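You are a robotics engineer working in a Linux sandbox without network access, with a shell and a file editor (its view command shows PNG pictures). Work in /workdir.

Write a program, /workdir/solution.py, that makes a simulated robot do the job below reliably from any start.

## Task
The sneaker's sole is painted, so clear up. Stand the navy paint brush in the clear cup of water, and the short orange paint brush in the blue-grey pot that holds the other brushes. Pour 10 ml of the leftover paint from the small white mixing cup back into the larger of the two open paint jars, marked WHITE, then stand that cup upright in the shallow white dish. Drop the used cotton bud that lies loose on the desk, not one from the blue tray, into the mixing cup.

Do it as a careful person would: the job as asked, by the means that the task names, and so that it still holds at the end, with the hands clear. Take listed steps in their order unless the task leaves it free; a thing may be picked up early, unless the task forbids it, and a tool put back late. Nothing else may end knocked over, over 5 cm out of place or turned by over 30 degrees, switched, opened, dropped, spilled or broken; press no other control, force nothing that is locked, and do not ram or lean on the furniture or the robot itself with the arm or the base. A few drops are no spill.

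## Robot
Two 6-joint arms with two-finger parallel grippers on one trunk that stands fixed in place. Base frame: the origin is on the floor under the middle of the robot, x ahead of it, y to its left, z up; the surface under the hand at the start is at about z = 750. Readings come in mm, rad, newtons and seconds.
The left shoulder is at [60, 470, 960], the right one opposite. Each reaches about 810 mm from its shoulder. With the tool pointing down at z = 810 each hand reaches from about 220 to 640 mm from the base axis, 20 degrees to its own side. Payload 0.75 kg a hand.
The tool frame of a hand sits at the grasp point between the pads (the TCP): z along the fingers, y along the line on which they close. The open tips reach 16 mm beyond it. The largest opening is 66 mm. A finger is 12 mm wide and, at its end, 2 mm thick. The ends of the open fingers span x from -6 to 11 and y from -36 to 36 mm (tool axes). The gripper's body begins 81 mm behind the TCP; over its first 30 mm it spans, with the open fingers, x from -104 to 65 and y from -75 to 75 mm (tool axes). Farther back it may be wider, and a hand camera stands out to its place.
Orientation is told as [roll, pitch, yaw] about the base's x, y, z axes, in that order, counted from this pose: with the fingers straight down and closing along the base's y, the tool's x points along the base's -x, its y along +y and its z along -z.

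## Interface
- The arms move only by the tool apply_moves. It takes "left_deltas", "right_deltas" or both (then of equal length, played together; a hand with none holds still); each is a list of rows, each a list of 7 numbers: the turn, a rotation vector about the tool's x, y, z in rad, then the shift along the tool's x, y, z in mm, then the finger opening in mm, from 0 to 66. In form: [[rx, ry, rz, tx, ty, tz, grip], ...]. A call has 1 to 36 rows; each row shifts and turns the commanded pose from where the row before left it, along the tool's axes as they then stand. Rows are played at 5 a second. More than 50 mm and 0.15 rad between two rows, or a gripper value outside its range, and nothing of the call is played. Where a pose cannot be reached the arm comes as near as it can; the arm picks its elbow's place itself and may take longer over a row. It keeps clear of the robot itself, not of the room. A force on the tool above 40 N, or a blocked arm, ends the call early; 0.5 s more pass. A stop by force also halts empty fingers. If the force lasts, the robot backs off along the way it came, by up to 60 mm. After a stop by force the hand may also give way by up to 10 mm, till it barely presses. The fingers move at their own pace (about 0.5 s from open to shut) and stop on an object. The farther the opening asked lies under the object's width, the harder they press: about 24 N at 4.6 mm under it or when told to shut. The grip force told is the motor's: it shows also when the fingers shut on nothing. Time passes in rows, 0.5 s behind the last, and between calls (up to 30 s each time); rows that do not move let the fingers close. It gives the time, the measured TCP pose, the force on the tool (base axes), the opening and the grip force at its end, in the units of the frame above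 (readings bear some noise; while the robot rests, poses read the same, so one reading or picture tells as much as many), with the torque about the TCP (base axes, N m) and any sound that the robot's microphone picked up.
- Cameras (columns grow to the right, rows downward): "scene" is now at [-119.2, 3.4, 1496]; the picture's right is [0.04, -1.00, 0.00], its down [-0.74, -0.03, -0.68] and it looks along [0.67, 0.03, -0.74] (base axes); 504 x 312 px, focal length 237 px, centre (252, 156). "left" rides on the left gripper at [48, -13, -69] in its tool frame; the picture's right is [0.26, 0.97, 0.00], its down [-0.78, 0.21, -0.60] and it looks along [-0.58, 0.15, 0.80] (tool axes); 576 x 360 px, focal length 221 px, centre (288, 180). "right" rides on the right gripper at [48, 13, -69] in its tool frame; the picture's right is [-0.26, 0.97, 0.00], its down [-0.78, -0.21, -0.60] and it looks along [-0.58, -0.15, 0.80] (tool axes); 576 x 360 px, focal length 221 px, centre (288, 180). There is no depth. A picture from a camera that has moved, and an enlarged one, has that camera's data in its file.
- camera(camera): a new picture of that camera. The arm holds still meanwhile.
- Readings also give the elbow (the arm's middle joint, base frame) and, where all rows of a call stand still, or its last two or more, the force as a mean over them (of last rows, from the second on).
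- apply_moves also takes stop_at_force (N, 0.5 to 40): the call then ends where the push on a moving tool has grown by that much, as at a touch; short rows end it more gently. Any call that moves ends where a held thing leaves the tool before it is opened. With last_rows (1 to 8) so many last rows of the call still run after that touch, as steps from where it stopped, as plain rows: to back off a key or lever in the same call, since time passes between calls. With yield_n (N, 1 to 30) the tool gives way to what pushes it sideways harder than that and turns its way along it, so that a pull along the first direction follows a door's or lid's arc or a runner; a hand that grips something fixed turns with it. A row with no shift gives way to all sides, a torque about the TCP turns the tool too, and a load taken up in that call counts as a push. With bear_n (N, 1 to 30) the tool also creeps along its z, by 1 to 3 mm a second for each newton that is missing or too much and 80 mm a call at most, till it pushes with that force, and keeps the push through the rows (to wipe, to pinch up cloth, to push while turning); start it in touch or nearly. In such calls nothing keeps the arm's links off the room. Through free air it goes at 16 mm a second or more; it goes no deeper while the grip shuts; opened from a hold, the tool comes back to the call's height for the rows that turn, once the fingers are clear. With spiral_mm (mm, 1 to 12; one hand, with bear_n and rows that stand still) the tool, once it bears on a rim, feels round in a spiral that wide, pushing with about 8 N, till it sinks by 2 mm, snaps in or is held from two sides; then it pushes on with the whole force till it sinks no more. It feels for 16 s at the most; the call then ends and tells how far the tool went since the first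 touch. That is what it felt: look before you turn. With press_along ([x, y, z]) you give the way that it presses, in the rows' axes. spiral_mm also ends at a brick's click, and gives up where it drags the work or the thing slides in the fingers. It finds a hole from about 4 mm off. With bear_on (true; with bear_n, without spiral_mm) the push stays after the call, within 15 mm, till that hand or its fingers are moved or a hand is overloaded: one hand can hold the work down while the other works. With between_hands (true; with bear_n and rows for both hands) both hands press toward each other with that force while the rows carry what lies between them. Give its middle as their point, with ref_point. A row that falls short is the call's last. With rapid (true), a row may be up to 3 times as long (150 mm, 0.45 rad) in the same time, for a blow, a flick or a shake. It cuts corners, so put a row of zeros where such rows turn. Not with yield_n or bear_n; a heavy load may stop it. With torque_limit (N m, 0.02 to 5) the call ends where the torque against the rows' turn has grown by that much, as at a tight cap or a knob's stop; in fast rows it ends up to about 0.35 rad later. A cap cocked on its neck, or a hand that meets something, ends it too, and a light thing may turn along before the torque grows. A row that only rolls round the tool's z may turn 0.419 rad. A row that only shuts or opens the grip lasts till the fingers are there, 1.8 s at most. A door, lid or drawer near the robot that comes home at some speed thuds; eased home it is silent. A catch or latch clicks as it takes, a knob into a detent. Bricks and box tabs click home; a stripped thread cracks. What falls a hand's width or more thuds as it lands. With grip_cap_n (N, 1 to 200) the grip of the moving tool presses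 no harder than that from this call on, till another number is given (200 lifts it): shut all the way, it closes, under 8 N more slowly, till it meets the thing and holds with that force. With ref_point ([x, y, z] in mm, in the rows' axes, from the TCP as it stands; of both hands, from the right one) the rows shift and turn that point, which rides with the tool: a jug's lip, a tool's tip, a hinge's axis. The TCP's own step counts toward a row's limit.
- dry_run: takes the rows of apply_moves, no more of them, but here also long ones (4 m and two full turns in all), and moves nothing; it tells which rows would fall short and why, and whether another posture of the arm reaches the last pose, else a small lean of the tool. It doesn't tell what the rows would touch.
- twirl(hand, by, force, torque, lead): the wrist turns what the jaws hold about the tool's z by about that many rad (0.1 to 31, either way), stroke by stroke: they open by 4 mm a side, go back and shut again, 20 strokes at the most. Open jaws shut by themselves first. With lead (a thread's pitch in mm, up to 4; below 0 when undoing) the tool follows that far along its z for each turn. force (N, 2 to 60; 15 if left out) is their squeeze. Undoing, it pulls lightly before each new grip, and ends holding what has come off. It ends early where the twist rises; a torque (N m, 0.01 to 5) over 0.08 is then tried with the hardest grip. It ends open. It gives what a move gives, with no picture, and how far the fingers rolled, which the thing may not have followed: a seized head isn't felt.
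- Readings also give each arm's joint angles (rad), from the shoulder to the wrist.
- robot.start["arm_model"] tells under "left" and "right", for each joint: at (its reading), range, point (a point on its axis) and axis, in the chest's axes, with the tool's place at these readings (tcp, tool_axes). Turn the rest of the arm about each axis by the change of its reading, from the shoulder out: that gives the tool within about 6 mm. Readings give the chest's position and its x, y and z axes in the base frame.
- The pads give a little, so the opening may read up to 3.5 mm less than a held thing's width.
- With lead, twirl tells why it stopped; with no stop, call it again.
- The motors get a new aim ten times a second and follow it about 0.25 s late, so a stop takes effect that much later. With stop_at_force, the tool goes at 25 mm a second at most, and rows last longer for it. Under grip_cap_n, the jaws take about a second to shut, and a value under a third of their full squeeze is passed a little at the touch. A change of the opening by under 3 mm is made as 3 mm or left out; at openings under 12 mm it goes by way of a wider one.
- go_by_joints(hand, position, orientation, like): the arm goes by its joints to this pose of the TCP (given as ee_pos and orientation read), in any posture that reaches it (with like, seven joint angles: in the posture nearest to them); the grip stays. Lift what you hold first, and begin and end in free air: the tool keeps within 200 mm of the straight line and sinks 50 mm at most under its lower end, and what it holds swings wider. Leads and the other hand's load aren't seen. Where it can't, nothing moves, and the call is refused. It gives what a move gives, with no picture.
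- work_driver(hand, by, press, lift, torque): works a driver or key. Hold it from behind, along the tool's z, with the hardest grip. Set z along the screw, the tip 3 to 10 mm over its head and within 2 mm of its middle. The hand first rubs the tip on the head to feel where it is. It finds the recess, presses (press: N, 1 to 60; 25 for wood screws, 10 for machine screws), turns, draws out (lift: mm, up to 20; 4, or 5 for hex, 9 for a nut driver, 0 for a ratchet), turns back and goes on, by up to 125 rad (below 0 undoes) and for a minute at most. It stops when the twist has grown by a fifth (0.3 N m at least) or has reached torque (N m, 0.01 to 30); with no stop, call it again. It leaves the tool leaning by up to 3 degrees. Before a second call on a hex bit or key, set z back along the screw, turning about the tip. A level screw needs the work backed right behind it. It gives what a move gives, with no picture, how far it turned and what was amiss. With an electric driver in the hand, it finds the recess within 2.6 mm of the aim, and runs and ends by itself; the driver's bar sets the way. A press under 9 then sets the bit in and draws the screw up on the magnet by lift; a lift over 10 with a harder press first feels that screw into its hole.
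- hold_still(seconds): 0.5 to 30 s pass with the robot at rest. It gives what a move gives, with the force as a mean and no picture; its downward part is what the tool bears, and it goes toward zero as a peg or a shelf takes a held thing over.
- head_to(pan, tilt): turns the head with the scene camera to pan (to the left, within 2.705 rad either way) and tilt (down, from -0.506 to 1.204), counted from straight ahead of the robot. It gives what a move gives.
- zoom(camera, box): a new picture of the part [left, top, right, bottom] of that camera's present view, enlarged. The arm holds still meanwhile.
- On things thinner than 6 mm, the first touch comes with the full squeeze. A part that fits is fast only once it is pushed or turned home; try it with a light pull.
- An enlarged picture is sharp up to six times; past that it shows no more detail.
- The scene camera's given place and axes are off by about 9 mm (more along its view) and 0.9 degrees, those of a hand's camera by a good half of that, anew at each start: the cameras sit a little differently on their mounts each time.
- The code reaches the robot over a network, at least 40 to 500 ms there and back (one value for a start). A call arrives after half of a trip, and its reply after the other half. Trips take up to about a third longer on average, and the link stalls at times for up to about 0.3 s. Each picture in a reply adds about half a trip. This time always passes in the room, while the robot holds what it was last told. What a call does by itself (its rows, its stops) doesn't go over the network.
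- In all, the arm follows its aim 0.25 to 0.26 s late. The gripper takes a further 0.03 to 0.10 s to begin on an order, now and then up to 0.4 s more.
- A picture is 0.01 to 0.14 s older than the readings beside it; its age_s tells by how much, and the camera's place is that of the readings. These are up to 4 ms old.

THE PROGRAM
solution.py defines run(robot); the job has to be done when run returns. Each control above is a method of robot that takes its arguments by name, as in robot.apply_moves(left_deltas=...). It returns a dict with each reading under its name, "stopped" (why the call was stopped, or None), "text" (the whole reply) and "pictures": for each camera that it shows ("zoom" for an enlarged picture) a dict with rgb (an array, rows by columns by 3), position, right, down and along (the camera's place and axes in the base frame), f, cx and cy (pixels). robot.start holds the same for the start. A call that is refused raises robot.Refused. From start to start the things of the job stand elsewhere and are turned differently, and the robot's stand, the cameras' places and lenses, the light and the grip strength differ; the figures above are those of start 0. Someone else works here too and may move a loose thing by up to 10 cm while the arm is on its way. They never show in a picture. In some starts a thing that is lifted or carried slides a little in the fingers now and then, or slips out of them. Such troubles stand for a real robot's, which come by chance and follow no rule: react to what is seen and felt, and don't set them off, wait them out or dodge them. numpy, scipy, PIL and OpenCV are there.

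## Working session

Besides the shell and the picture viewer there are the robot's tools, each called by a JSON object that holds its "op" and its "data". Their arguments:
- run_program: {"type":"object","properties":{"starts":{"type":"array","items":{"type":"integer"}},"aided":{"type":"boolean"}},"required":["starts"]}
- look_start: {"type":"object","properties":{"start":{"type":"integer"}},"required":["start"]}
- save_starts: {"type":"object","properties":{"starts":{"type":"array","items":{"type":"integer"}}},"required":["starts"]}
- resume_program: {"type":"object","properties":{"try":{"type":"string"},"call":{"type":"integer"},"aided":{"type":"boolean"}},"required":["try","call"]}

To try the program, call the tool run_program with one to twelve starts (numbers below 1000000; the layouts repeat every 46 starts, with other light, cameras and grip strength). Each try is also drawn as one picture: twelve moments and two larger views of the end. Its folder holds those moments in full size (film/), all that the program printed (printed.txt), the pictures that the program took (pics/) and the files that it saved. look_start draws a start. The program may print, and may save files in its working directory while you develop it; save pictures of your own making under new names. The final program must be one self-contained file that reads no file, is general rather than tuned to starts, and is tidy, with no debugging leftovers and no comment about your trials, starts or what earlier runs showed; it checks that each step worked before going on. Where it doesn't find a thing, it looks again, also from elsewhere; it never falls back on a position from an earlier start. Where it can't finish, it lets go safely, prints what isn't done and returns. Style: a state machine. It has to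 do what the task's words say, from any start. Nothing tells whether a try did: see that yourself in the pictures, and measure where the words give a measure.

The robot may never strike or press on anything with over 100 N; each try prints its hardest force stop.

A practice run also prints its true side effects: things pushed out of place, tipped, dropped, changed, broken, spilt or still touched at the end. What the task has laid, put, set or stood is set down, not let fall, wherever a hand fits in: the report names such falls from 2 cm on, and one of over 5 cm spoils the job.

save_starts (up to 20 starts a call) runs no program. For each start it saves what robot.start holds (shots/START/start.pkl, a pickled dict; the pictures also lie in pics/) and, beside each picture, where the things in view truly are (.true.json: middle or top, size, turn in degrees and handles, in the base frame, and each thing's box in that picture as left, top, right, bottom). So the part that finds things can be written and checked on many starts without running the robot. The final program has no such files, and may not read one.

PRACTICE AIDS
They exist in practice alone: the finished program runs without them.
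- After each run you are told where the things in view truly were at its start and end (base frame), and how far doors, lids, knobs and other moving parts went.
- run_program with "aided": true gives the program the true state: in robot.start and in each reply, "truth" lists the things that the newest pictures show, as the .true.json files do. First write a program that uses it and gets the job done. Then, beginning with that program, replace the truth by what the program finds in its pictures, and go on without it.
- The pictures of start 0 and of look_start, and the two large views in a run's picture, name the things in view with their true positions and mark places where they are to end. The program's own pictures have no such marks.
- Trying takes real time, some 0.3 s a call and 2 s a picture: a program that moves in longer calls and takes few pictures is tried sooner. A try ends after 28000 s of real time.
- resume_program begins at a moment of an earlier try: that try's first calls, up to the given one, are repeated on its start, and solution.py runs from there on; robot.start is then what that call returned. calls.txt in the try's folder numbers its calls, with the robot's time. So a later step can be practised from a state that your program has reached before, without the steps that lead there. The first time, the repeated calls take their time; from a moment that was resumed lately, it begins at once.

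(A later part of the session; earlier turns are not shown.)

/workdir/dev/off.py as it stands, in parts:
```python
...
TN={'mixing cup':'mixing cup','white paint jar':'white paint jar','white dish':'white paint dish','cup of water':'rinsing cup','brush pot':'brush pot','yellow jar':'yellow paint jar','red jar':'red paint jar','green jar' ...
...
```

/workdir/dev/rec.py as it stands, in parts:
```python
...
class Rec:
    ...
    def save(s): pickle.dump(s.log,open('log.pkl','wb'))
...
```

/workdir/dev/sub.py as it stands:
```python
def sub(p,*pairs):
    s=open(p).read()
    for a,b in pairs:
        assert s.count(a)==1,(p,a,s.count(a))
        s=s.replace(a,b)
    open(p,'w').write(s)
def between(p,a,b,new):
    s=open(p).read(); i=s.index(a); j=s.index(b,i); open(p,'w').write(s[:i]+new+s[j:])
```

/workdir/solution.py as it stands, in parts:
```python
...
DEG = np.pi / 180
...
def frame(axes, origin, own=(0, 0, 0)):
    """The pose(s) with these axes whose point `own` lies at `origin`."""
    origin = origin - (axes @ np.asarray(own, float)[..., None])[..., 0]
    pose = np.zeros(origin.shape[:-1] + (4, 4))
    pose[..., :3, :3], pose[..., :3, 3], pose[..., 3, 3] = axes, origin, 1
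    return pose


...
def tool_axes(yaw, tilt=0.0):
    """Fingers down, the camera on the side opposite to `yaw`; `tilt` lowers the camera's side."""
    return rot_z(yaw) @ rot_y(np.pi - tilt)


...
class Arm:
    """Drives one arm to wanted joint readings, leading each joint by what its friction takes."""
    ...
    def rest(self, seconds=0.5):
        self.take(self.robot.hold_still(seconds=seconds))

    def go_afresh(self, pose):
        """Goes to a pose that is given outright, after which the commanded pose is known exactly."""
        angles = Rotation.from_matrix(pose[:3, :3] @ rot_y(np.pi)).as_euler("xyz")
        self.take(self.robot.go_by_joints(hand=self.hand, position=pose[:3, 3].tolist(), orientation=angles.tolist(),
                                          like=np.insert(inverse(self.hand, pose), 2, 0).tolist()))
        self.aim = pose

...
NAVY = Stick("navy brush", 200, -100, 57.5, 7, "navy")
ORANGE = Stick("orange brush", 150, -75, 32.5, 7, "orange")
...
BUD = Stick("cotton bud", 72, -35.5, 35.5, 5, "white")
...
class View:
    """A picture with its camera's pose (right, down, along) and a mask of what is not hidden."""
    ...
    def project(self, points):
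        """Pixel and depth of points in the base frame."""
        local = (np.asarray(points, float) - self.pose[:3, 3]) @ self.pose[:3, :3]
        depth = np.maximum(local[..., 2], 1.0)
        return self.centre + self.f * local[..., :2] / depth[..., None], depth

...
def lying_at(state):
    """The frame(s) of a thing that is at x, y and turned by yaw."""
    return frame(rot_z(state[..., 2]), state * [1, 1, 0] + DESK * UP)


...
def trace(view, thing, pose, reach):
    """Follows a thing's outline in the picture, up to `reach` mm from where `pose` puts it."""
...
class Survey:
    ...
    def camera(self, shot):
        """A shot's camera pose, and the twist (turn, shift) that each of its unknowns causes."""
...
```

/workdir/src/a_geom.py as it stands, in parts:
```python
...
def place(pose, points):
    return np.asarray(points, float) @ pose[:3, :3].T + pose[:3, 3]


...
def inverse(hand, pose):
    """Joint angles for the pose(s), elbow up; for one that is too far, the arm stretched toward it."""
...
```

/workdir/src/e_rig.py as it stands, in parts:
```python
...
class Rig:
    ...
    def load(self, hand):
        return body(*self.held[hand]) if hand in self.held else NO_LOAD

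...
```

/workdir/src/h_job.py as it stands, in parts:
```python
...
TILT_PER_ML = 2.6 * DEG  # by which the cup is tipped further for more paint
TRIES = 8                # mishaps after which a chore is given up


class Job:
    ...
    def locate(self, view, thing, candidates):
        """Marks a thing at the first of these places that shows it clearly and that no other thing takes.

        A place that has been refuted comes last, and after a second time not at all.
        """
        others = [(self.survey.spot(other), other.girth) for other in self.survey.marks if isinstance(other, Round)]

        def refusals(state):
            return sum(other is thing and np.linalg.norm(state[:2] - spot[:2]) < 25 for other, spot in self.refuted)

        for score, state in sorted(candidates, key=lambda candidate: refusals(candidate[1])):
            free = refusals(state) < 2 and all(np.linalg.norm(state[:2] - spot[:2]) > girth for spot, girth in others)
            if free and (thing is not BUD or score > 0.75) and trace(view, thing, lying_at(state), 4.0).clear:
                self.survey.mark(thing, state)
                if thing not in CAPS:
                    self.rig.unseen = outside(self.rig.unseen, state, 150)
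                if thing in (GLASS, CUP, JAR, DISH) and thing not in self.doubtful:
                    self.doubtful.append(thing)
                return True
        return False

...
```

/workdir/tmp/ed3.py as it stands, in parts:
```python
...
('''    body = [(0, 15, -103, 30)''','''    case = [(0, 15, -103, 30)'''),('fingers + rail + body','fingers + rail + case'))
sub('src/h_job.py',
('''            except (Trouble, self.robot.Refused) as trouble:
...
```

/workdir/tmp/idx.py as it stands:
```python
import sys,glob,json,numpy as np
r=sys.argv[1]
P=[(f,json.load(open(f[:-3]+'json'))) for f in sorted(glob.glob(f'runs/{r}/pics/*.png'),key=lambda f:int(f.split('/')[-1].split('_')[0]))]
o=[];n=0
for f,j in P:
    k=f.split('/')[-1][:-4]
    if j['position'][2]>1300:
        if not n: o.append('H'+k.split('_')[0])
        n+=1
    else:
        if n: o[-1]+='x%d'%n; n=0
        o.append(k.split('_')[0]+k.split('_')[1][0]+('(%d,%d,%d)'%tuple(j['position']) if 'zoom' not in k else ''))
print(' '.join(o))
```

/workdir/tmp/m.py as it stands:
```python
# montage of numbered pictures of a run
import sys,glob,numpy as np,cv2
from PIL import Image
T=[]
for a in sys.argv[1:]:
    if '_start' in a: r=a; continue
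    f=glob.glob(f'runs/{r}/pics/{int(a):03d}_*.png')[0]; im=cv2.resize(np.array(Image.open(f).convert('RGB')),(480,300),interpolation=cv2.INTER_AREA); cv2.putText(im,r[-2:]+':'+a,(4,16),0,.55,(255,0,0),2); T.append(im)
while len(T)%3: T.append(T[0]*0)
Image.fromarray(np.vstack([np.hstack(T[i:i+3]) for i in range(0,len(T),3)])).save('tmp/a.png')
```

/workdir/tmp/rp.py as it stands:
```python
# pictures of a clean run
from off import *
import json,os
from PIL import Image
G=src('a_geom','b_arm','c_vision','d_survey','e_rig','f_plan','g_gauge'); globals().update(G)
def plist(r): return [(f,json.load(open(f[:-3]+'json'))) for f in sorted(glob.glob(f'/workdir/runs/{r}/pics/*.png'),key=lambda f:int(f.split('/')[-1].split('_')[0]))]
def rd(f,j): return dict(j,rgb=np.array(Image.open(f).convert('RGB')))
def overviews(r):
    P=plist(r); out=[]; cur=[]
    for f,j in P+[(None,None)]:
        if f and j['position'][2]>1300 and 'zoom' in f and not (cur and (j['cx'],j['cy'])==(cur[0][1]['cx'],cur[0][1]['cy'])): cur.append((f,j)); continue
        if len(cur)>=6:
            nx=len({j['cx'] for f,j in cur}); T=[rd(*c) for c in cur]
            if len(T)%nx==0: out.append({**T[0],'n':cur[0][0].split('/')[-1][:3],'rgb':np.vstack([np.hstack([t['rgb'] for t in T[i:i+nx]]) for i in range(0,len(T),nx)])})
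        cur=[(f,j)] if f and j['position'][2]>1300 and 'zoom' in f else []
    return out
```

```bash
cd /workdir && cat > tmp/e1.py <<'EOF'
from sub import sub
sub('src/h_job.py',
("""            if free and (thing is not BUD or score > 0.75) and trace(view, thing, lying_at(state), 4.0).clear:
""","""            if free and score > LEAST_SCORE.get(thing, -1) and trace(view, thing, lying_at(state), 4.0).clear:
"""),
("""TRIES = 8                # mishaps after which a chore is given up
""","""TRIES = 8                # mishaps after which a chore is given up
LEAST_SCORE = {NAVY: 0.42, ORANGE: 0.42, BUD: 0.75}   # other long edges can pass for a stick
"""))
EOF
./py tmp/e1.py; ./mk; ./py tmp/lint.py; awk 'length>120' solution.py; cp solution.py old/clean_033.py
```

```text
once: []
unused top: []
attr never read []
undefined set()
```

{"op": "run_program", "data": {"starts": [76,77,99,101,115]}}

```text
start 76: the program ran to its end; ended at 477 s after 297 calls; force stops 0; side effects: none; picture: runs/033_start76/film.png
truly, at the start (base frame, mm): navy paint brush middle [276.0, -355.0, 753.0], turned 118.0 degrees; rinsing cup middle [439.0, -106.0, 793.0], turned 56.0 degrees; short orange paint brush middle [235.0, -71.0, 753.0], turned -39.0 degrees; brush pot middle [455.0, -275.0, 800.0], turned 180.0 degrees; mixing cup middle [381.0, 125.0, 773.0], turned -180.0 degrees; white paint jar middle [310.0, 128.0, 771.0], turned 104.0 degrees; white paint dish middle [348.0, 249.0, 764.0], turned 82.0 degrees; cotton bud middle [498.0, -21.0, 752.0], turned -42.0 degrees; red paint brush middle [435.0, -282.0, 838.0], turned 179.0 degrees; yellow paint brush middle [434.0, -269.0, 837.0], turned -178.0 degrees; wax dauber middle [442.0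, -192.0, 785.0], turned 180.0 degrees; open wax tin middle [540.0, -245.0, 760.0], turned 180.0 degrees; brown sneaker middle [579.0, -385.0, 801.0], turned -176.0 degrees; yellow jar cap middle [434.0, 296.0, 789.0], turned -90.0 degrees; yellow paint jar middle [434.0, 296.0, 771.0], turned -90.0 degrees; folded cleaning cloth middle [505.0, 160.0, 753.0], its own corners [[567.0, 230.0, 751.0], [560.0, 230.0, 753.0], [561.0, 226.0, 754.0], [565.0, 223.0, 756.0]], 27% lying open
truly, at the end (base frame, mm): navy paint brush middle [408.0, -106.0, 842.0], turned -2.0 degrees; rinsing cup middle [439.0, -106.0, 793.0], turned 56.0 degrees; short orange paint brush middle [471.0, -270.0, 822.0], turned 75.0 degrees; brush pot middle [455.0, -275.0, 800.0], turned 180.0 degrees; mixing cup middle [347.0, 249.0, 780.0], turned -122.0 degrees; white paint jar middle [310.0, 128.0, 771.0], turned 104.0 degrees; white paint dish middle [348.0, 249.0, 764.0], turned 82.0 degrees; cotton bud middle [332.0, 264.0, 801.0], turned -45.0 degrees; red paint brush middle [434.0, -281.0, 837.0], turned 178.0 degrees; black jar cap middle [436.0, 372.0, 789.0], turned -90.0 degrees; yellow paint brush middle [434.0, -269.0, 837.0], turned -178.0 degrees; black paint jar middle [436.0, 372.0, 771.0], turned -90.0 degrees; yellow jar cap middle [434.0, 296.0, 789.0], turned -90.0 degrees; sponge middle [470.0, 580.0, 766.0]; yellow paint jar middle [434.0, 296.0, 771.0], turned -90.0 degrees; red jar cap middle [497.0, 316.0, 789.0], turned -90.0 degrees
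by its level the jar has got 9.7 ml

start 77: the program ran to its end; ended at 581 s after 392 calls; force stops 1, the hardest at 40 N; side effects: none; picture: runs/033_start77/film.png
truly, at the start (base frame, mm): navy paint brush middle [234.0, -338.0, 753.0], turned -72.0 degrees; rinsing cup middle [456.0, -160.0, 793.0], turned 104.0 degrees; short orange paint brush middle [322.0, -135.0, 753.0], turned -44.0 degrees; brush pot middle [505.0, -325.0, 800.0], turned 180.0 degrees; mixing cup middle [298.0, 41.0, 773.0], turned 30.0 degrees; white paint jar middle [439.0, 174.0, 771.0], turned -104.0 degrees; white paint dish middle [246.0, 314.0, 764.0], turned -153.0 degrees; cotton bud middle [469.0, -76.0, 752.0], turned -136.0 degrees; yellow jar cap middle [484.0, 246.0, 789.0], turned -90.0 degrees; red paint brush middle [484.0, -332.0, 838.0], turned 179.0 degrees; yellow paint brush middle [484.0, -319.0, 837.0], turned -178.0 degrees; yellow paint jar middle [484.0, 246.0, 771.0], turned -90.0 degrees; folded cleaning cloth middle [555.0, 110.0, 753.0], its own corners [[617.0, 180.0, 751.0], [610.0, 180.0, 753.0], [611.0, 176.0, 754.0], [615.0, 173.0, 756.0]], 27% lying open; red jar cap middle [547.0, 266.0, 789.0], turned -90.0 degrees; wax dauber middle [492.0, -242.0, 785.0], turned 180.0 degrees; black jar cap middle [486.0, 322.0, 789.0], turned -90.0 degrees
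truly, at the end (base frame, mm): navy paint brush middle [483.0, -178.0, 844.0], turned 148.0 degrees; rinsing cup middle [456.0, -160.0, 793.0], turned 104.0 degrees; short orange paint brush middle [520.0, -329.0, 822.0], turned 38.0 degrees; brush pot middle [505.0, -325.0, 800.0], turned 180.0 degrees; mixing cup middle [246.0, 315.0, 780.0], turned 44.0 degrees; white paint jar middle [439.0, 174.0, 771.0], turned -104.0 degrees; white paint dish middle [246.0, 314.0, 764.0], turned -153.0 degrees; cotton bud middle [242.0, 333.0, 799.0], turned -75.0 degrees; red paint brush middle [484.0, -330.0, 837.0], turned 179.0 degrees; yellow paint brush middle [484.0, -319.0, 837.0], turned -178.0 degrees; black jar cap middle [486.0, 322.0, 789.0], turned -90.0 degrees; sponge middle [520.0, 530.0, 766.0]; small spray bottle middle [530.0, 670.0, 862.0], turned -150.0 degrees; black paint jar middle [486.0, 322.0, 771.0], turned -90.0 degrees; yellow jar cap middle [484.0, 246.0, 789.0], turned -90.0 degrees; wax dauber middle [492.0, -242.0, 785.0], turned 180.0 degrees
truly, parts that move: left desk drawer slides from 0 (shut) to 220 (open) mm: 0 at the start, 0 to 0 on the way, 0 at the end; middle desk drawer slides from 0 (shut) to 220 (open) mm: 0 at the start, 0 to 0 on the way, 0 at the end; small spray bottle trigger turns from 0 (shut) to 20 (open) degrees: -0 at the start, -0 to -0 on the way, -0 at the end; right desk drawer slides from 0 (shut) to 220 (open) mm: 0 at the start, 0 to 0 on the way, 0 at the end
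trouble: the navy brush is not in the hand
trouble: the right arm was stopped: stopped in row 2 (right hand): the force on the tool passed its limit at 40 N (the readings are from after the stop); the commanded pose is now the measured one
by its level the jar has got 10.5 ml

start 99: the program ran to its end; ended at 644 s after 372 calls; force stops 0; side effects: none; picture: runs/033_start99/film.png
truly, at the start (base frame, mm): navy paint brush middle [269.0, -318.0, 753.0], turned -39.0 degrees; rinsing cup middle [452.0, -55.0, 793.0], turned 169.0 degrees; short orange paint brush middle [233.0, -121.0, 753.0], turned 94.0 degrees; brush pot middle [455.0, -275.0, 800.0], turned 180.0 degrees; mixing cup middle [356.0, -63.0, 773.0], turned -168.0 degrees; white paint jar middle [268.0, 81.0, 771.0], turned 139.0 degrees; white paint dish middle [341.0, 289.0, 764.0], turned 126.0 degrees; cotton bud middle [408.0, 58.0, 752.0], turned 131.0 degrees; red paint brush middle [435.0, -282.0, 838.0], turned 179.0 degrees; yellow paint brush middle [434.0, -269.0, 837.0], turned -178.0 degrees; wax dauber middle [442.0, -192.0, 785.0], turned 180.0 degrees; yellow jar cap middle [434.0, 296.0, 789.0], turned -90.0 degrees; open wax tin middle [540.0, -245.0, 760.0], turned 180.0 degrees; folded cleaning cloth middle [505.0, 160.0, 753.0], its own corners [[567.0, 230.0, 751.0], [560.0, 230.0, 753.0], [561.0, 226.0, 754.0], [565.0, 223.0, 756.0]], 27% lying open; yellow paint jar middle [434.0, 296.0, 771.0], turned -90.0 degrees; red jar cap middle [497.0, 316.0, 789.0], turned -90.0 degrees
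truly, at the end (base frame, mm): navy paint brush middle [483.0, -52.0, 842.0], turned -174.0 degrees; rinsing cup middle [452.0, -55.0, 793.0], turned 169.0 degrees; brush pot middle [455.0, -275.0, 800.0], turned 180.0 degrees; mixing cup middle [340.0, 289.0, 780.0], turned 131.0 degrees; white paint jar middle [268.0, 81.0, 771.0], turned 139.0 degrees; white paint dish middle [341.0, 289.0, 764.0], turned 126.0 degrees; cotton bud middle [326.0, 303.0, 800.0], turned 121.0 degrees; black jar cap middle [436.0, 372.0, 789.0], turned -90.0 degrees; black paint jar middle [436.0, 372.0, 771.0], turned -90.0 degrees; yellow jar cap middle [434.0, 296.0, 789.0], turned -90.0 degrees; sponge middle [470.0, 580.0, 766.0]; yellow paint jar middle [434.0, 296.0, 771.0], turned -90.0 degrees; red jar cap middle [497.0, 316.0, 789.0], turned -90.0 degrees; small spray bottle middle [480.0, 720.0, 862.0], turned -150.0 degrees; red paint jar middle [497.0, 316.0, 771.0], turned -90.0 degrees; green jar cap middle [560.0, 328.0, 789.0], turned -90.0 degrees
trouble: the navy brush is not in the hand
by its level the jar has got 10.1 ml

start 101: the program ran to its end; ended at 503 s after 328 calls; force stops 0; side effects: none; picture: runs/033_start101/film.png
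truly, at the start (base frame, mm): navy paint brush middle [282.0, -379.0, 753.0], turned 40.0 degrees; rinsing cup middle [446.0, -163.0, 793.0], turned 180.0 degrees; short orange paint brush middle [242.0, -5.0, 753.0], turned 0.0 degrees; brush pot middle [455.0, -325.0, 800.0], turned 180.0 degrees; mixing cup middle [250.0, -107.0, 773.0], turned 168.0 degrees; white paint jar middle [401.0, 167.0, 771.0], turned 108.0 degrees; white paint dish middle [241.0, 124.0, 764.0], turned 115.0 degrees; cotton bud middle [459.0, -72.0, 752.0], turned 145.0 degrees; red paint brush middle [434.0, -332.0, 838.0], turned 179.0 degrees; yellow paint brush middle [434.0, -319.0, 837.0], turned -178.0 degrees; wax dauber middle [442.0, -242.0, 785.0], turned 180.0 degrees; yellow jar cap middle [434.0, 246.0, 789.0], turned -90.0 degrees; folded cleaning cloth middle [505.0, 110.0, 753.0], its own corners [[567.0, 180.0, 751.0], [560.0, 180.0, 753.0], [561.0, 176.0, 754.0], [565.0, 173.0, 756.0]], 27% lying open; open wax tin middle [540.0, -295.0, 760.0], turned 180.0 degrees; yellow paint jar middle [434.0, 246.0, 771.0], turned -90.0 degrees; brown sneaker middle [579.0, -435.0, 801.0], turned -176.0 degrees
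truly, at the end (base frame, mm): navy paint brush middle [456.0, -164.0, 842.0], turned 147.0 degrees; rinsing cup middle [429.0, -148.0, 793.0], turned 179.0 degrees; short orange paint brush middle [471.0, -321.0, 822.0], turned 68.0 degrees; brush pot middle [455.0, -325.0, 800.0], turned 180.0 degrees; mixing cup middle [238.0, 125.0, 780.0], turned 153.0 degrees; white paint jar middle [401.0, 167.0, 771.0], turned 108.0 degrees; white paint dish middle [241.0, 124.0, 764.0], turned 114.0 degrees; cotton bud middle [239.0, 144.0, 799.0], turned 90.0 degrees; black jar cap middle [436.0, 322.0, 789.0], turned -90.0 degrees; sponge middle [470.0, 530.0, 766.0]; small spray bottle middle [480.0, 670.0, 862.0], turned -150.0 degrees; black paint jar middle [436.0, 322.0, 771.0], turned -90.0 degrees; yellow jar cap middle [434.0, 246.0, 789.0], turned -90.0 degrees; wax dauber middle [442.0, -242.0, 785.0], turned 180.0 degrees; red jar cap middle [497.0, 266.0, 789.0], turned -90.0 degrees; yellow paint jar middle [434.0, 246.0, 771.0], turned -90.0 degrees
truly, parts that move: small spray bottle trigger turns from 0 (shut) to 20 (open) degrees: -0 at the start, -0 to -0 on the way, -0 at the end
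trouble: the cup of water does not show where it was expected
by its level the jar has got 10.6 ml

start 115: the program ran to its end; ended at 543 s after 322 calls; force stops 0; side effects: none; picture: runs/033_start115/film.png
truly, at the start (base frame, mm): navy paint brush middle [246.0, -268.0, 753.0], turned -64.0 degrees; rinsing cup middle [444.0, -60.0, 793.0], turned 43.0 degrees; short orange paint brush middle [265.0, -115.0, 753.0], turned -18.0 degrees; brush pot middle [455.0, -275.0, 800.0], turned 180.0 degrees; mixing cup middle [314.0, 67.0, 773.0], turned -79.0 degrees; white paint jar middle [396.0, 52.0, 771.0], turned -38.0 degrees; white paint dish middle [299.0, 273.0, 764.0], turned 65.0 degrees; cotton bud middle [543.0, -32.0, 752.0], turned -94.0 degrees; red paint brush middle [435.0, -282.0, 838.0], turned 179.0 degrees; yellow paint brush middle [434.0, -269.0, 837.0], turned -178.0 degrees; wax dauber middle [442.0, -192.0, 785.0], turned 180.0 degrees; open wax tin middle [540.0, -245.0, 760.0], turned 180.0 degrees; yellow jar cap middle [434.0, 296.0, 789.0], turned -90.0 degrees; yellow paint jar middle [434.0, 296.0, 771.0], turned -90.0 degrees; brown sneaker middle [579.0, -385.0, 801.0], turned -176.0 degrees; folded cleaning cloth middle [505.0, 160.0, 753.0], its own corners [[567.0, 230.0, 751.0], [560.0, 230.0, 753.0], [561.0, 226.0, 754.0], [565.0, 223.0, 756.0]], 27% lying open
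truly, at the end (base frame, mm): rinsing cup middle [444.0, -60.0, 793.0], turned 43.0 degrees; brush pot middle [455.0, -275.0, 800.0], turned 180.0 degrees; mixing cup middle [299.0, 273.0, 780.0], turned 163.0 degrees; white paint jar middle [396.0, 52.0, 771.0], turned -38.0 degrees; white paint dish middle [299.0, 273.0, 764.0], turned 65.0 degrees; cotton bud middle [298.0, 265.0, 792.0], turned -103.0 degrees; black jar cap middle [436.0, 372.0, 789.0], turned -90.0 degrees; red paint brush middle [434.0, -281.0, 837.0], turned 179.0 degrees; yellow paint brush middle [434.0, -269.0, 837.0], turned -178.0 degrees; black paint jar middle [436.0, 372.0, 771.0], turned -90.0 degrees; yellow jar cap middle [434.0, 296.0, 789.0], turned -90.0 degrees; sponge middle [470.0, 580.0, 766.0]; yellow paint jar middle [434.0, 296.0, 771.0], turned -90.0 degrees; red jar cap middle [497.0, 316.0, 789.0], turned -90.0 degrees; kitchen scale tare button middle [454.0, -655.0, 769.0], slid to -0.0 (shut 0.0, open 2.0); small spray bottle middle [480.0, 720.0, 862.0], turned -150.0 degrees
truly, parts that move: kitchen scale tare button slides from 0 (shut) to 2 (open) mm: -0 at the start, -0 to -0 on the way, -0 at the end; small spray bottle trigger turns from 0 (shut) to 20 (open) degrees: -0 at the start, -0 to -0 on the way, -0 at the end
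by its level the jar has got 10.0 ml
```

```bash
cd /workdir && ./py tmp/sheet2.py 033_start{76,77,99,101,115}; ./py tmp/idx.py 033_start77 | cut -c450-1500; grep -n -i -E "stop|force" runs/033_start77/calls.txt | head; ./py tmp/idx.py 033_start99 | cut -c450-900;  ./py tmp/idx.py 033_start101 | cut -c150-900
```

```text
10z 113r(381,-116,963) 114z 118r(433,-239,962) 119z 122r(436,-327,1071) 123z 127r(413,-107,975) 128z 132r(251,-351,894) 150r(257,-352,909) H154x6 164r(240,-299,885) H182x6 190r(220,-209,872) 210r(225,-209,890) 215r(494,-173,1065) H216x2 225r(401,-181,1040) 226z H229x6 240r(389,-193,870) 257r(390,-198,880) 263r(539,-362,1055) H264x1 268r(522,-405,1058) H269x2 278r(439,-327,1069) 279z H282x6 291l(363,91,862) 298l(359,92,868) 301l(423,409,942) 305l(420,374,978) 306z 309l(420,247,916) 310z 314l(420,175,912) 317l(419,174,912) 324l(421,376,979) 325z 330l(362,449,863) 333l(336,423,905) 334z 338l(289,375,877) 347l(194,335,930) 348z H351x6 360r(427,-94,873) 375r(423,-96,873) 378r(306,-5,873) H388x6 397l(248,73,873) 413l(250,79,883) 416l(249,297,945) H417x2 425l(198,328,969) 426z H429
z 116r(371,-19,960) 117z 121r(461,-134,962) 122z 125r(391,-285,1064) 126z 132l(358,95,975) 133z 139r(261,-305,883) 143r(242,-285,890) 163r(285,-280,904) H168x6 176r(249,-216,834) 192r(255,-224,847) 198r(508,-68,1083) H199x2 208r(386,-94,1029) 209z H212x6 221r(249,-206,829) 239r(252,-205,836) 243r(312,-115,825) H251x6 260r(316,-332,816) 275r(318,-333,829) 278r(397,-292,1073) H279x1 282r(399,-295,1075) H283x2 292r(388,-287,1075) 293z 296r(433,-271,1
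062) 042r(340,-164,1065) 045r(323,-158,1057) 049r(342,-120,1060) H053x6 062l(185,203,926) 063z 067l(273,192,895) 068z 072l(171,116,882) 073z 077l(319,220,939) 078z 081l(405,237,900) 082z 086l(335,134,897) 087z 091l(205,-23,945) 092z 096l(276,-32,896) 097z 101l(168,-83,899) 102z 108r(348,-214,1002) 109z 113r(370,-121,958) 114z 118r(443,-232,966) 119z 122r(392,-331,1072) 123z 128r(398,-102,972) 129z 132r(458,-134,976) 133z 137r(214,-428,888) 155r(217,-427,902) 159r(463,-151,1053) H160x2 171r(391,-184,1027) 172z H175x6 184r(317,-224,984) 185z 188r(351,-110,960) 189z 193r(443,-201,977) 194z 197r(401,-177,1041) 198z H201x6 210r(344,-35,848) 227r(381,-37,858) 232r(488,-376,1062) H233x2 242r(390,-329,1071) 243z H246x6 255l(276,-30,852) 262l(274,-28
```

View /workdir/tmp/a.png

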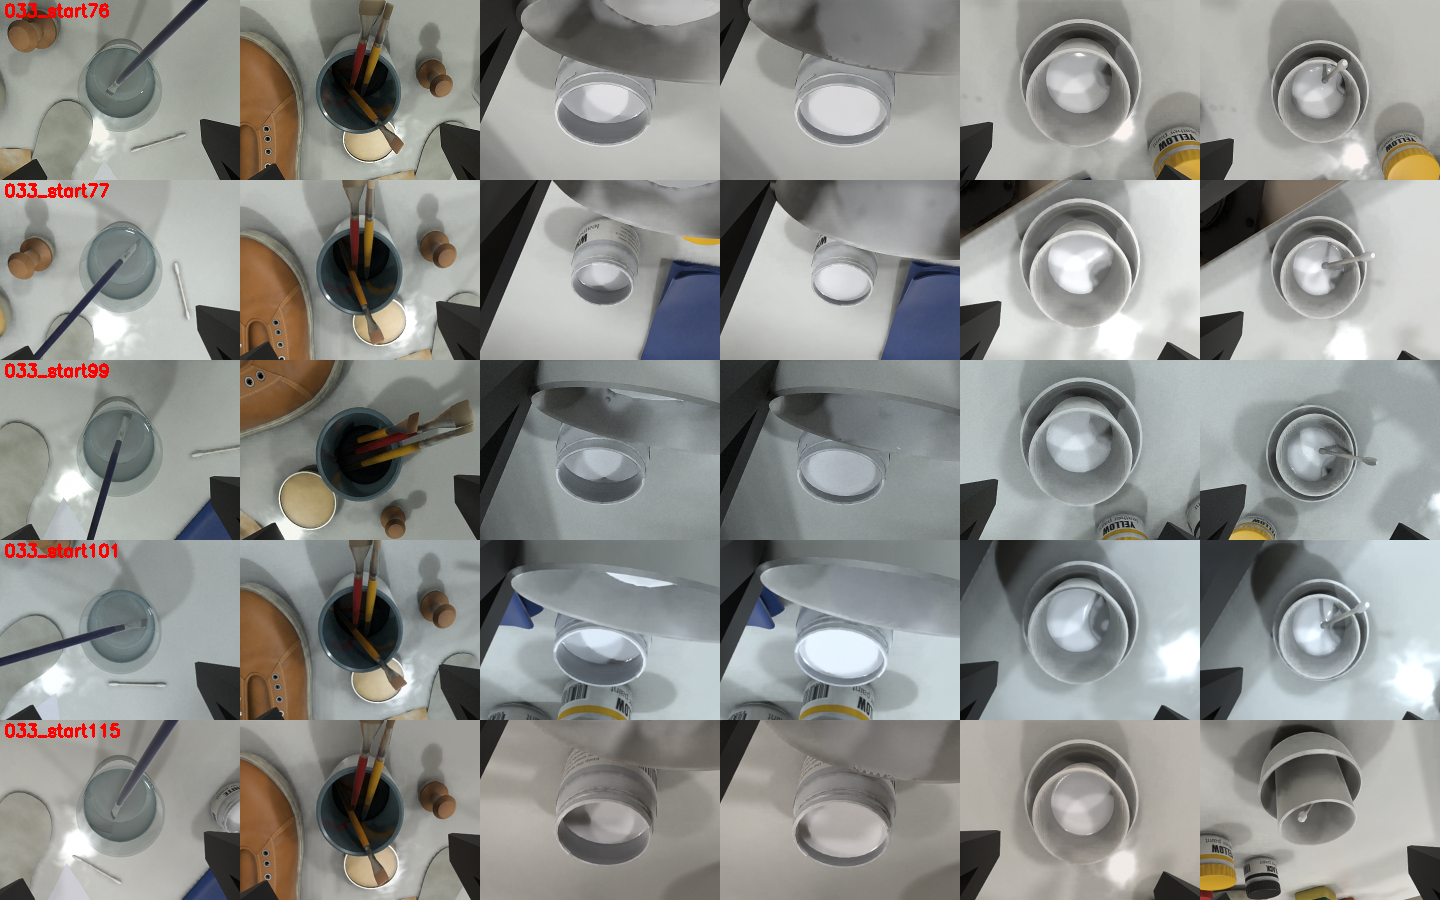

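```bash
cd /workdir && sed -n '148,166p' runs/033_start101/calls.txt | tr '\n' ';'; ls runs/033_start101/pics | grep -E "^1[5-7].*png" | tr '\n' ' '; ./py tmp/m.py 033_start101 155 159 160 161 171 172 033_start77 132 150 164
```

```text
148 215.9 s go_by_joints;149 216.0 s zoom;150 216.1 s zoom;151 216.3 s zoom;152 216.4 s zoom;153 216.5 s zoom;154 216.7 s zoom;155 223.6 s apply_moves;156 224.7 s hold_still;157 224.7 s camera;158 224.9 s zoom;159 228.5 s apply_moves;160 229.6 s hold_still;161 229.7 s camera;162 229.8 s zoom;163 236.1 s apply_moves;164 237.2 s hold_still;165 237.3 s camera;166 237.4 s zoom;155_right.png 159_right.png 160_zoom.png 164_zoom.png 171_right.png 172_zoom.png 175_zoom.png 176_zoom.png 177_zoom.png 178_zoom.png 179_zoom.png Traceback (most recent call last):
  File "/workdir/tmp/m.py", line 7, in <module>
    f=glob.glob(f'runs/{r}/pics/{int(a):03d}_*.png')[0]; im=cv2.resize(np.array(Image.open(f).convert('RGB')),(480,300),interpolation=cv2.INTER_AREA); cv2.putText(im,r[-2:]+':'+a,(4,16),0,.55,(255,0,0),2); T.append(im)
      ~~~~~~~~~~~~~~~~~~~~~~~~~~~~~~~~~~~~~~~~~~~~~~^^^
IndexError: list index out of range
```

View /workdir/tmp/a.png

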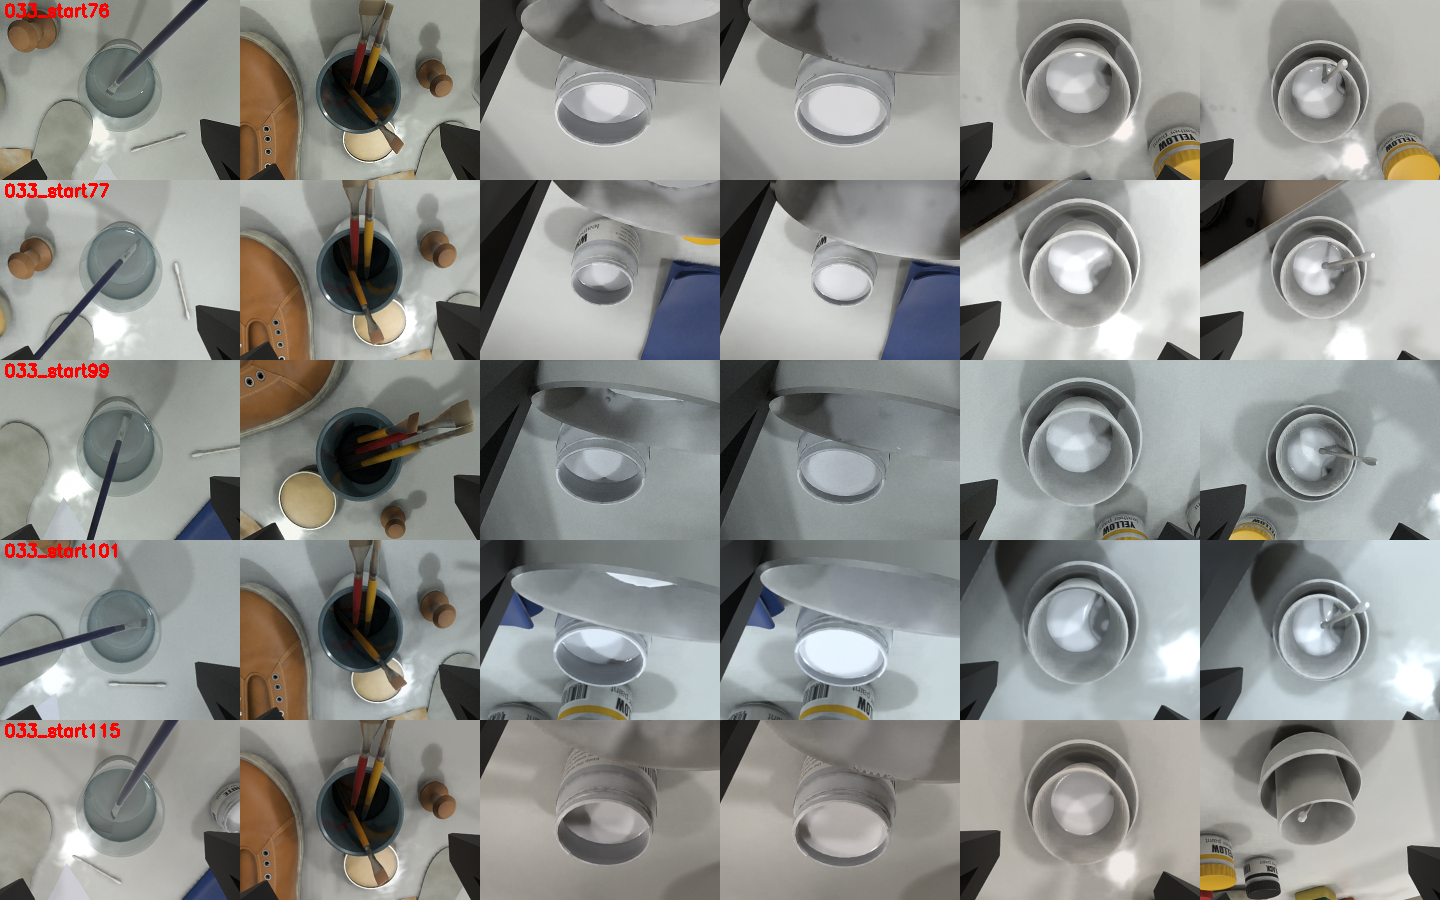

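```bash
cd /workdir && ./py tmp/m.py 033_start101 155 159 160 164 171 172 033_start77 132 150 164
```

```text
(no output)
```

View /workdir/tmp/a.png

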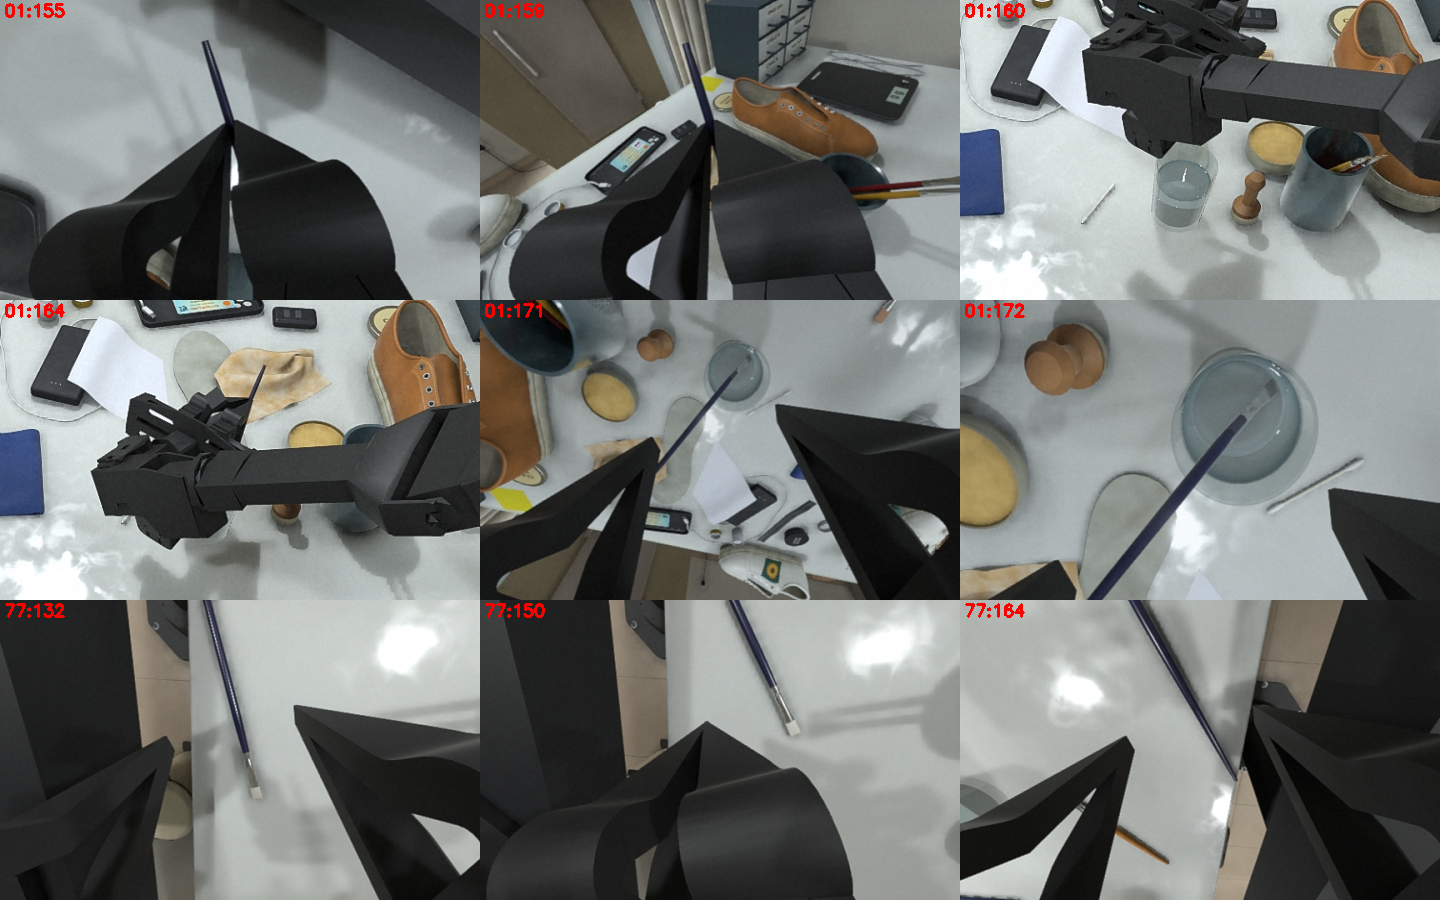

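```bash
cd /workdir && sed -n '126,146p' runs/033_start101/calls.txt | tr '\n' ';'; cp solution.py tmp/keep.py; cat > dev/side.py <<'EOF'


def run(robot):
    print({k: v for k, v in robot.start.items() if k.startswith("right_") and k != "right_elbow"})
    arm = Arm(robot, "left")
    for pose in (frame(tool_axes(0), [300, 300, 1050]), frame(tool_axes(-75 * DEG, 50 * DEG), [350, 90, 900])):
        arm.go_afresh(pose)
    arm.rest()
    view = View(robot.camera(camera="left")["pictures"]["left"])
    pixel = view.project([446, -163, 850])[0]
    robot.zoom(camera="left", box=[float(v) for v in (pixel[0] - 120, max(pixel[1] - 75, 0), pixel[0] + 120, max(pixel[1] - 75, 0) + 150)])
EOF
./mk dev/side.py
```

```text
126 179.8 s apply_moves;127 181.4 s apply_moves;128 182.6 s apply_moves;129 184.8 s apply_moves;130 185.9 s hold_still;131 186.0 s camera;132 191.5 s apply_moves;133 192.3 s apply_moves;134 193.3 s hold_still;135 193.4 s camera;136 193.7 s zoom;137 198.1 s apply_moves;138 198.9 s apply_moves;139 199.0 s zoom;140 200.4 s apply_moves;141 202.0 s hold_still;142 204.2 s apply_moves;143 210.0 s apply_moves;144 211.1 s hold_still;145 211.2 s camera;146 211.3 s zoom;
```

{"op": "resume_program", "data": {"try": "033_start101", "call": 139, "aided": true}}

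```text
start 101: the program ran to its end; ended at 205 s after 5 calls; force stops 0; side effects: brush flat is still touched; picture: runs/034_start101/film.png
truly, at the start (base frame, mm): navy paint brush middle [282.0, -379.0, 753.0], turned 40.0 degrees; rinsing cup middle [446.0, -163.0, 793.0], turned 180.0 degrees; short orange paint brush middle [242.0, -5.0, 753.0], turned 0.0 degrees; brush pot middle [455.0, -325.0, 800.0], turned 180.0 degrees; mixing cup middle [250.0, -107.0, 773.0], turned 168.0 degrees; white paint jar middle [401.0, 167.0, 771.0], turned 108.0 degrees; white paint dish middle [241.0, 124.0, 764.0], turned 115.0 degrees; cotton bud middle [459.0, -72.0, 752.0], turned 145.0 degrees; red paint brush middle [434.0, -332.0, 838.0], turned 179.0 degrees; yellow paint brush middle [434.0, -319.0, 837.0], turned -178.0 degrees; wax dauber middle [442.0, -242.0, 785.0], turned 180.0 degrees; yellow jar cap middle [434.0, 246.0, 789.0], turned -90.0 degrees; folded cleaning cloth middle [505.0, 110.0, 753.0], its own corners [[567.0, 180.0, 751.0], [560.0, 180.0, 753.0], [561.0, 176.0, 754.0], [565.0, 173.0, 756.0]], 27% lying open; open wax tin middle [540.0, -295.0, 760.0], turned 180.0 degrees; yellow paint jar middle [434.0, 246.0, 771.0], turned -90.0 degrees; brown sneaker middle [579.0, -435.0, 801.0], turned -176.0 degrees
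truly, at the end (base frame, mm): navy paint brush middle [456.0, -164.0, 842.0], turned 146.0 degrees; rinsing cup middle [429.0, -147.0, 793.0], turned 179.0 degrees; short orange paint brush middle [242.0, -5.0, 753.0], turned 0.0 degrees; brush pot middle [455.0, -325.0, 800.0], turned 180.0 degrees; mixing cup middle [250.0, -107.0, 773.0], turned 168.0 degrees; white paint jar middle [401.0, 167.0, 771.0], turned 108.0 degrees; white paint dish middle [241.0, 124.0, 764.0], turned 115.0 degrees; cotton bud middle [459.0, -72.0, 752.0], turned 145.0 degrees; wax dauber middle [442.0, -242.0, 785.0], turned 180.0 degrees; yellow paint brush middle [434.0, -319.0, 837.0], turned -178.0 degrees; red paint brush middle [434.0, -332.0, 838.0], turned 179.0 degrees; open wax tin middle [540.0, -295.0, 760.0], turned 180.0 degrees; yellow jar cap middle [434.0, 246.0, 789.0], turned -90.0 degrees; folded cleaning cloth middle [505.0, 110.0, 753.0], its own corners [[567.0, 180.0, 751.0], [560.0, 180.0, 753.0], [561.0, 176.0, 754.0], [565.0, 173.0, 756.0]], 27% lying open; grey insole middle [632.0, -177.0, 752.0], turned 3.0 degrees; yellow paint jar middle [434.0, 246.0, 771.0], turned -90.0 degrees
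truly, parts that move: kitchen scale tare button slides from 0 (shut) to 2 (open) mm: -0 at the start, -0 to -0 on the way, -0 at the end; right desk drawer slides from 0 (shut) to 220 (open) mm: 0 at the start, 0 to 0 on the way, 0 at the end
{'right_ee_pos': [472.9, -163.1, 893.8], 'right_orientation': [0.475, 1.353, 2.892], 'right_contact_force': [6.5, 0.7, 11.5], 'right_torque': [-0.13, -0.08, 0.3], 'right_grip_width': 4.3, 'right_gripper_force': 21.8, 'right_joint angles': [1.023, 0.878, 0.0, 1.309, -1.306, 1.609, -1.033]}
```

```bash
cd /workdir && cp tmp/keep.py solution.py; ls runs/034_start101/pics | grep png; ./py -c "
from PIL import Image; import glob
Image.open(sorted(glob.glob('runs/034_start101/pics/*zoom.png'))[-1]).save('tmp/a.png')" 2>/dev/null || python3 -c "
from PIL import Image; import glob
Image.open(sorted(glob.glob('runs/034_start101/pics/*zoom.png'))[-1]).save('tmp/a.png')"
```

```text
166_zoom.png
170_left.png
171_zoom.png
```

View /workdir/tmp/a.png

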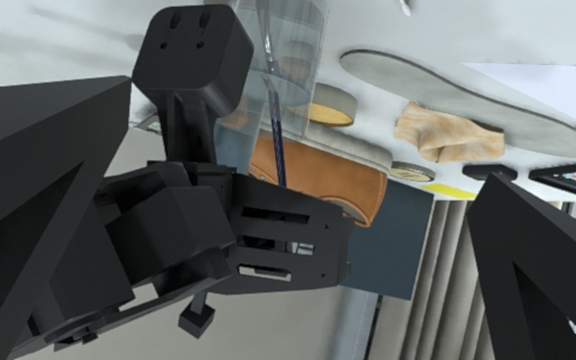

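```bash
cd /workdir && cat > tmp/t8.py <<'EOF'
from rp import *
import re
R=[]
for d in sorted(glob.glob('/workdir/runs/0[23]*_start*/log.pkl')):
    r=d.split('/')[-2]
    if r[:3] in('026','027','028'): continue
    L=pickle.load(open(d,'rb'))
    for i,(n,k,o) in enumerate(L):
        N=o.get('note') or {}
        if not o.get('tag','').startswith('insert') or not N.get('held') or 'mosaic' in N: continue
        (h,(name,H)),=N['held'].items(); th={t.name:t for t in(NAVY,ORANGE,BUD)}[name]
        T={t['name']:t for e in L[i:i+3] for t in e[2].get('truth') or []}
        if TN[name] not in T: continue
        tool=N['tools'][h]; e=np.array(T[TN[name]]['centre'])-place(tool@H,[0,0,th.level]); q=inverse(h,tool)
        R.append((r,name[:4],h[0],q,tool[2,2],e,e@tool[:3,:3]))
pickle.dump(R,open('/workdir/tmp/ins.pkl','wb'))
E=np.array([np.linalg.norm(x[5]) for x in R]); print(len(R),np.percentile(E,[10,50,90,100]))
for x in sorted(R,key=lambda x:-np.linalg.norm(x[5]))[:22]: print(x[0],x[1],x[2],x[3].round(1),'%.2f'%x[4],x[5].round(),x[6].round())
EOF
./py tmp/t8.py
```

```text
159 [ 12.78 100.37 114.81 217.13]
020_start7 cott l [ 0.7  0.6  1.6 -0.3  1.8 -0.3] -0.64 [  22. -206.  -64.] [-171.  -84. -104.]
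023_start29 oran r [-0.   0.3  1.9  1.6  1.  -2.1] -0.27 [ -23.  -24. -119.] [123.   0.   1.]
029_start68 oran r [0.  0.3 1.7 1.1 0.9 1.5] -0.58 [ -27.   -9. -119.] [-110.  -12.   52.]
023_start28 oran r [0.2 0.3 1.7 1.1 0.8 1.7] -0.60 [ -25.  -10. -119.] [-109.   -1.   55.]
023_start27 oran r [0.2 0.2 2.  1.6 0.8 1.2] -0.40 [ -17.  -17. -119.] [-118.   11.   27.]
022_start24 oran r [0.  0.3 1.7 1.1 0.9 1.6] -0.58 [ -35.  -25. -113.] [-116.  -12.   34.]
029_start58 oran r [0.2 0.3 1.4 0.3 1.1 2.5] -0.92 [ -29.  -18. -114.] [-76.   1.  92.]
020_start11 oran r [0.3 0.5 1.5 1.4 0.7 1.5] -0.41 [ -28.  -17. -115.] [-117.    0.   21.]
024_start46 oran r [0.2 0.3 1.8 1.5 0.7 1.3] -0.43 [ -21.  -19. -116.] [-116.   -1.   26.]
021_start16 oran r [0.1 0.3 1.7 1.1 0.9 1.6] -0.61 [ -22.  -13. -115.] [-105.    2.   54.]
029_start62 oran r [0.1 0.3 1.7 1.1 0.9 1.6] -0.60 [ -24.   -9. -114.] [-104.   -2.   54.]
020_start9 oran r [0.1 0.3 1.5 0.4 1.8 0.6] -0.80 [  36.   -4. -110.] [-92.   1.  70.]
020_start3 oran r [ 0.2  0.3  1.7  1.1  0.8 -1.5] -0.58 [ -29.  -26. -109.] [111.   5.  33.]
029_start64 oran r [0.1 0.4 1.6 1.4 0.9 1.4] -0.43 [ -18.  -24. -112.] [-114.    5.   21.]
023_start26 oran r [0.3 0.6 1.1 0.5 1.8 0.8] -0.80 [  42.    3. -108.] [-93.   9.  69.]
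025_start55 oran r [-0.2  0.1  2.2  1.5  1.1 -2.1] -0.36 [ -10.    6. -114.] [107.   3.  41.]
024_start49 oran r [ 0.2  0.3  1.7  1.1  0.8 -1.5] -0.58 [ -31.  -24. -108.] [110.   7.  33.]
022_start22 oran r [0.  0.3 1.7 1.1 0.9 1.5] -0.58 [ -25.  -14. -111.] [-105.   -6.   46.]
025_start57 oran r [ 0.3  0.5  1.4  1.4  0.7 -1.6] -0.43 [ -25.  -22. -110.] [113.   3.  19.]
021_start15 oran r [-0.   0.2  2.   1.6  0.8  1.2] -0.40 [ -23.  -10. -112.] [-112.    7.   25.]
023_start22 oran r [0.  0.3 1.7 1.1 0.9 1.5] -0.58 [ -23.  -13. -111.] [-104.   -7.   47.]
024_start47 oran r [0.1 0.3 1.6 0.8 1.  1.8] -0.71 [ -17.  -21. -111.] [-96.   6.  61.]
```

```bash
cd /workdir && cat > tmp/t8.py <<'EOF'
from rp import *
R=[]
for d in sorted(glob.glob('/workdir/runs/0[23]*_start*/log.pkl')):
    r=d.split('/')[-2]
    if r[:3] in('026','027','028','034'): continue
    L=pickle.load(open(d,'rb'))
    for i,(n,k,o) in enumerate(L):
        N=o.get('note') or {}
        if not o.get('tag','').startswith('insert') or not N.get('held') or 'mosaic' not in N: continue
        (h,(name,H)),=N['held'].items(); th={t.name:t for t in(NAVY,ORANGE,BUD)}[name]
        j=i
        while L[j-1][0] in('zoom','camera'): j-=1
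        T={t['name']:t for e in L[j:i+1] for t in e[2].get('truth') or []}
        if TN[name] not in T: continue
        tool=N['tools'][h]; e=np.array(T[TN[name]]['centre'])-place(tool@H,[0,0,th.level]); q=inverse(h,tool)
        R.append((r,name[:4],h[0],q,tool[2,2],e,e@tool[:3,:3],L[j][0],tool,H))
pickle.dump(R,open('/workdir/tmp/ins.pkl','wb'))
E=np.array([np.linalg.norm(x[5]) for x in R]); print(len(R),np.percentile(E,[10,50,90,100]))
for x in sorted(R,key=lambda x:-np.linalg.norm(x[5]))[:16]: print(x[0],x[1],x[2],x[7][0],x[3].round(1),'%.2f'%x[4],x[5].round(),x[6].round())
EOF
./py tmp/t8.py
```

```text
295 [ 2.74  5.68  9.99 37.55]
025_start52 navy r c [0.5 0.6 1.1 0.8 1.5 1. ] -0.67 [-7. -8. 36.] [ 27.   1. -26.]
030_start59 navy r z [0.4 0.8 1.1 0.7 1.6 0.6] -0.71 [ -7. -11.  34.] [ 25.  -2. -27.]
025_start52 navy r z [0.5 0.8 1.1 0.9 1.4 0.9] -0.67 [-7. -7. 35.] [ 26.   1. -26.]
030_start59 navy r c [0.3 0.6 1.2 0.7 1.7 0.7] -0.71 [ -6. -11.  33.] [ 24.  -3. -27.]
030_start59 navy r c [0.3 0.6 1.2 0.7 1.8 0.7] -0.67 [-7. -9. 32.] [ 26.  -2. -23.]
029_start62 navy r z [ 0.8  0.6  1.7 -1.6  0.4 -1.2] -0.56 [ 9.  1. 27.] [27.  1. -7.]
029_start62 navy r c [ 0.8  0.5  1.4 -0.9  0.5 -2. ] -0.56 [ 9. -1. 26.] [27.  3. -7.]
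024_start51 navy r c [ 0.8  0.7  0.9 -0.2  1.  -2.5] -0.81 [12. -2. 24.] [ 23.   1. -13.]
024_start51 navy r z [ 0.9  0.7  1.2 -0.4  0.7 -2.3] -0.81 [12. -1. 23.] [ 23.   0. -13.]
024_start48 oran r c [0.1 0.3 1.8 1.4 0.8 1.3] -0.43 [12. 19. -1.] [ 9.  1. 21.]
020_start3 cott l c [ 0.8  0.2  2.  -0.1  1.4 -0.2] -0.87 [ -5.  -7. -17.] [-12.  -8.  13.]
020_start7 cott l c [ 0.7  0.6  1.6 -0.3  1.8 -0.3] -0.64 [-7.  9. 13.] [17. -1. -0.]
021_start18 cott l z [ 0.8  0.3  2.1 -0.2  1.2 -0.5] -0.90 [ 10.  -5. -10.] [-10.   9.   5.]
021_start18 cott l c [ 0.7  0.1  2.1 -0.2  1.3 -0.6] -0.90 [  9.  -5. -10.] [-10.   9.   6.]
022_start24 navy r c [ 0.3  0.6  1.2  1.   1.8 -2.2] -0.44 [-12.  -1.   8.] [-12.   8.   3.]
022_start24 navy r z [ 0.3  0.9  1.1  1.   1.7 -2.3] -0.45 [-13.  -1.   7.] [-12.   8.   4.]
```

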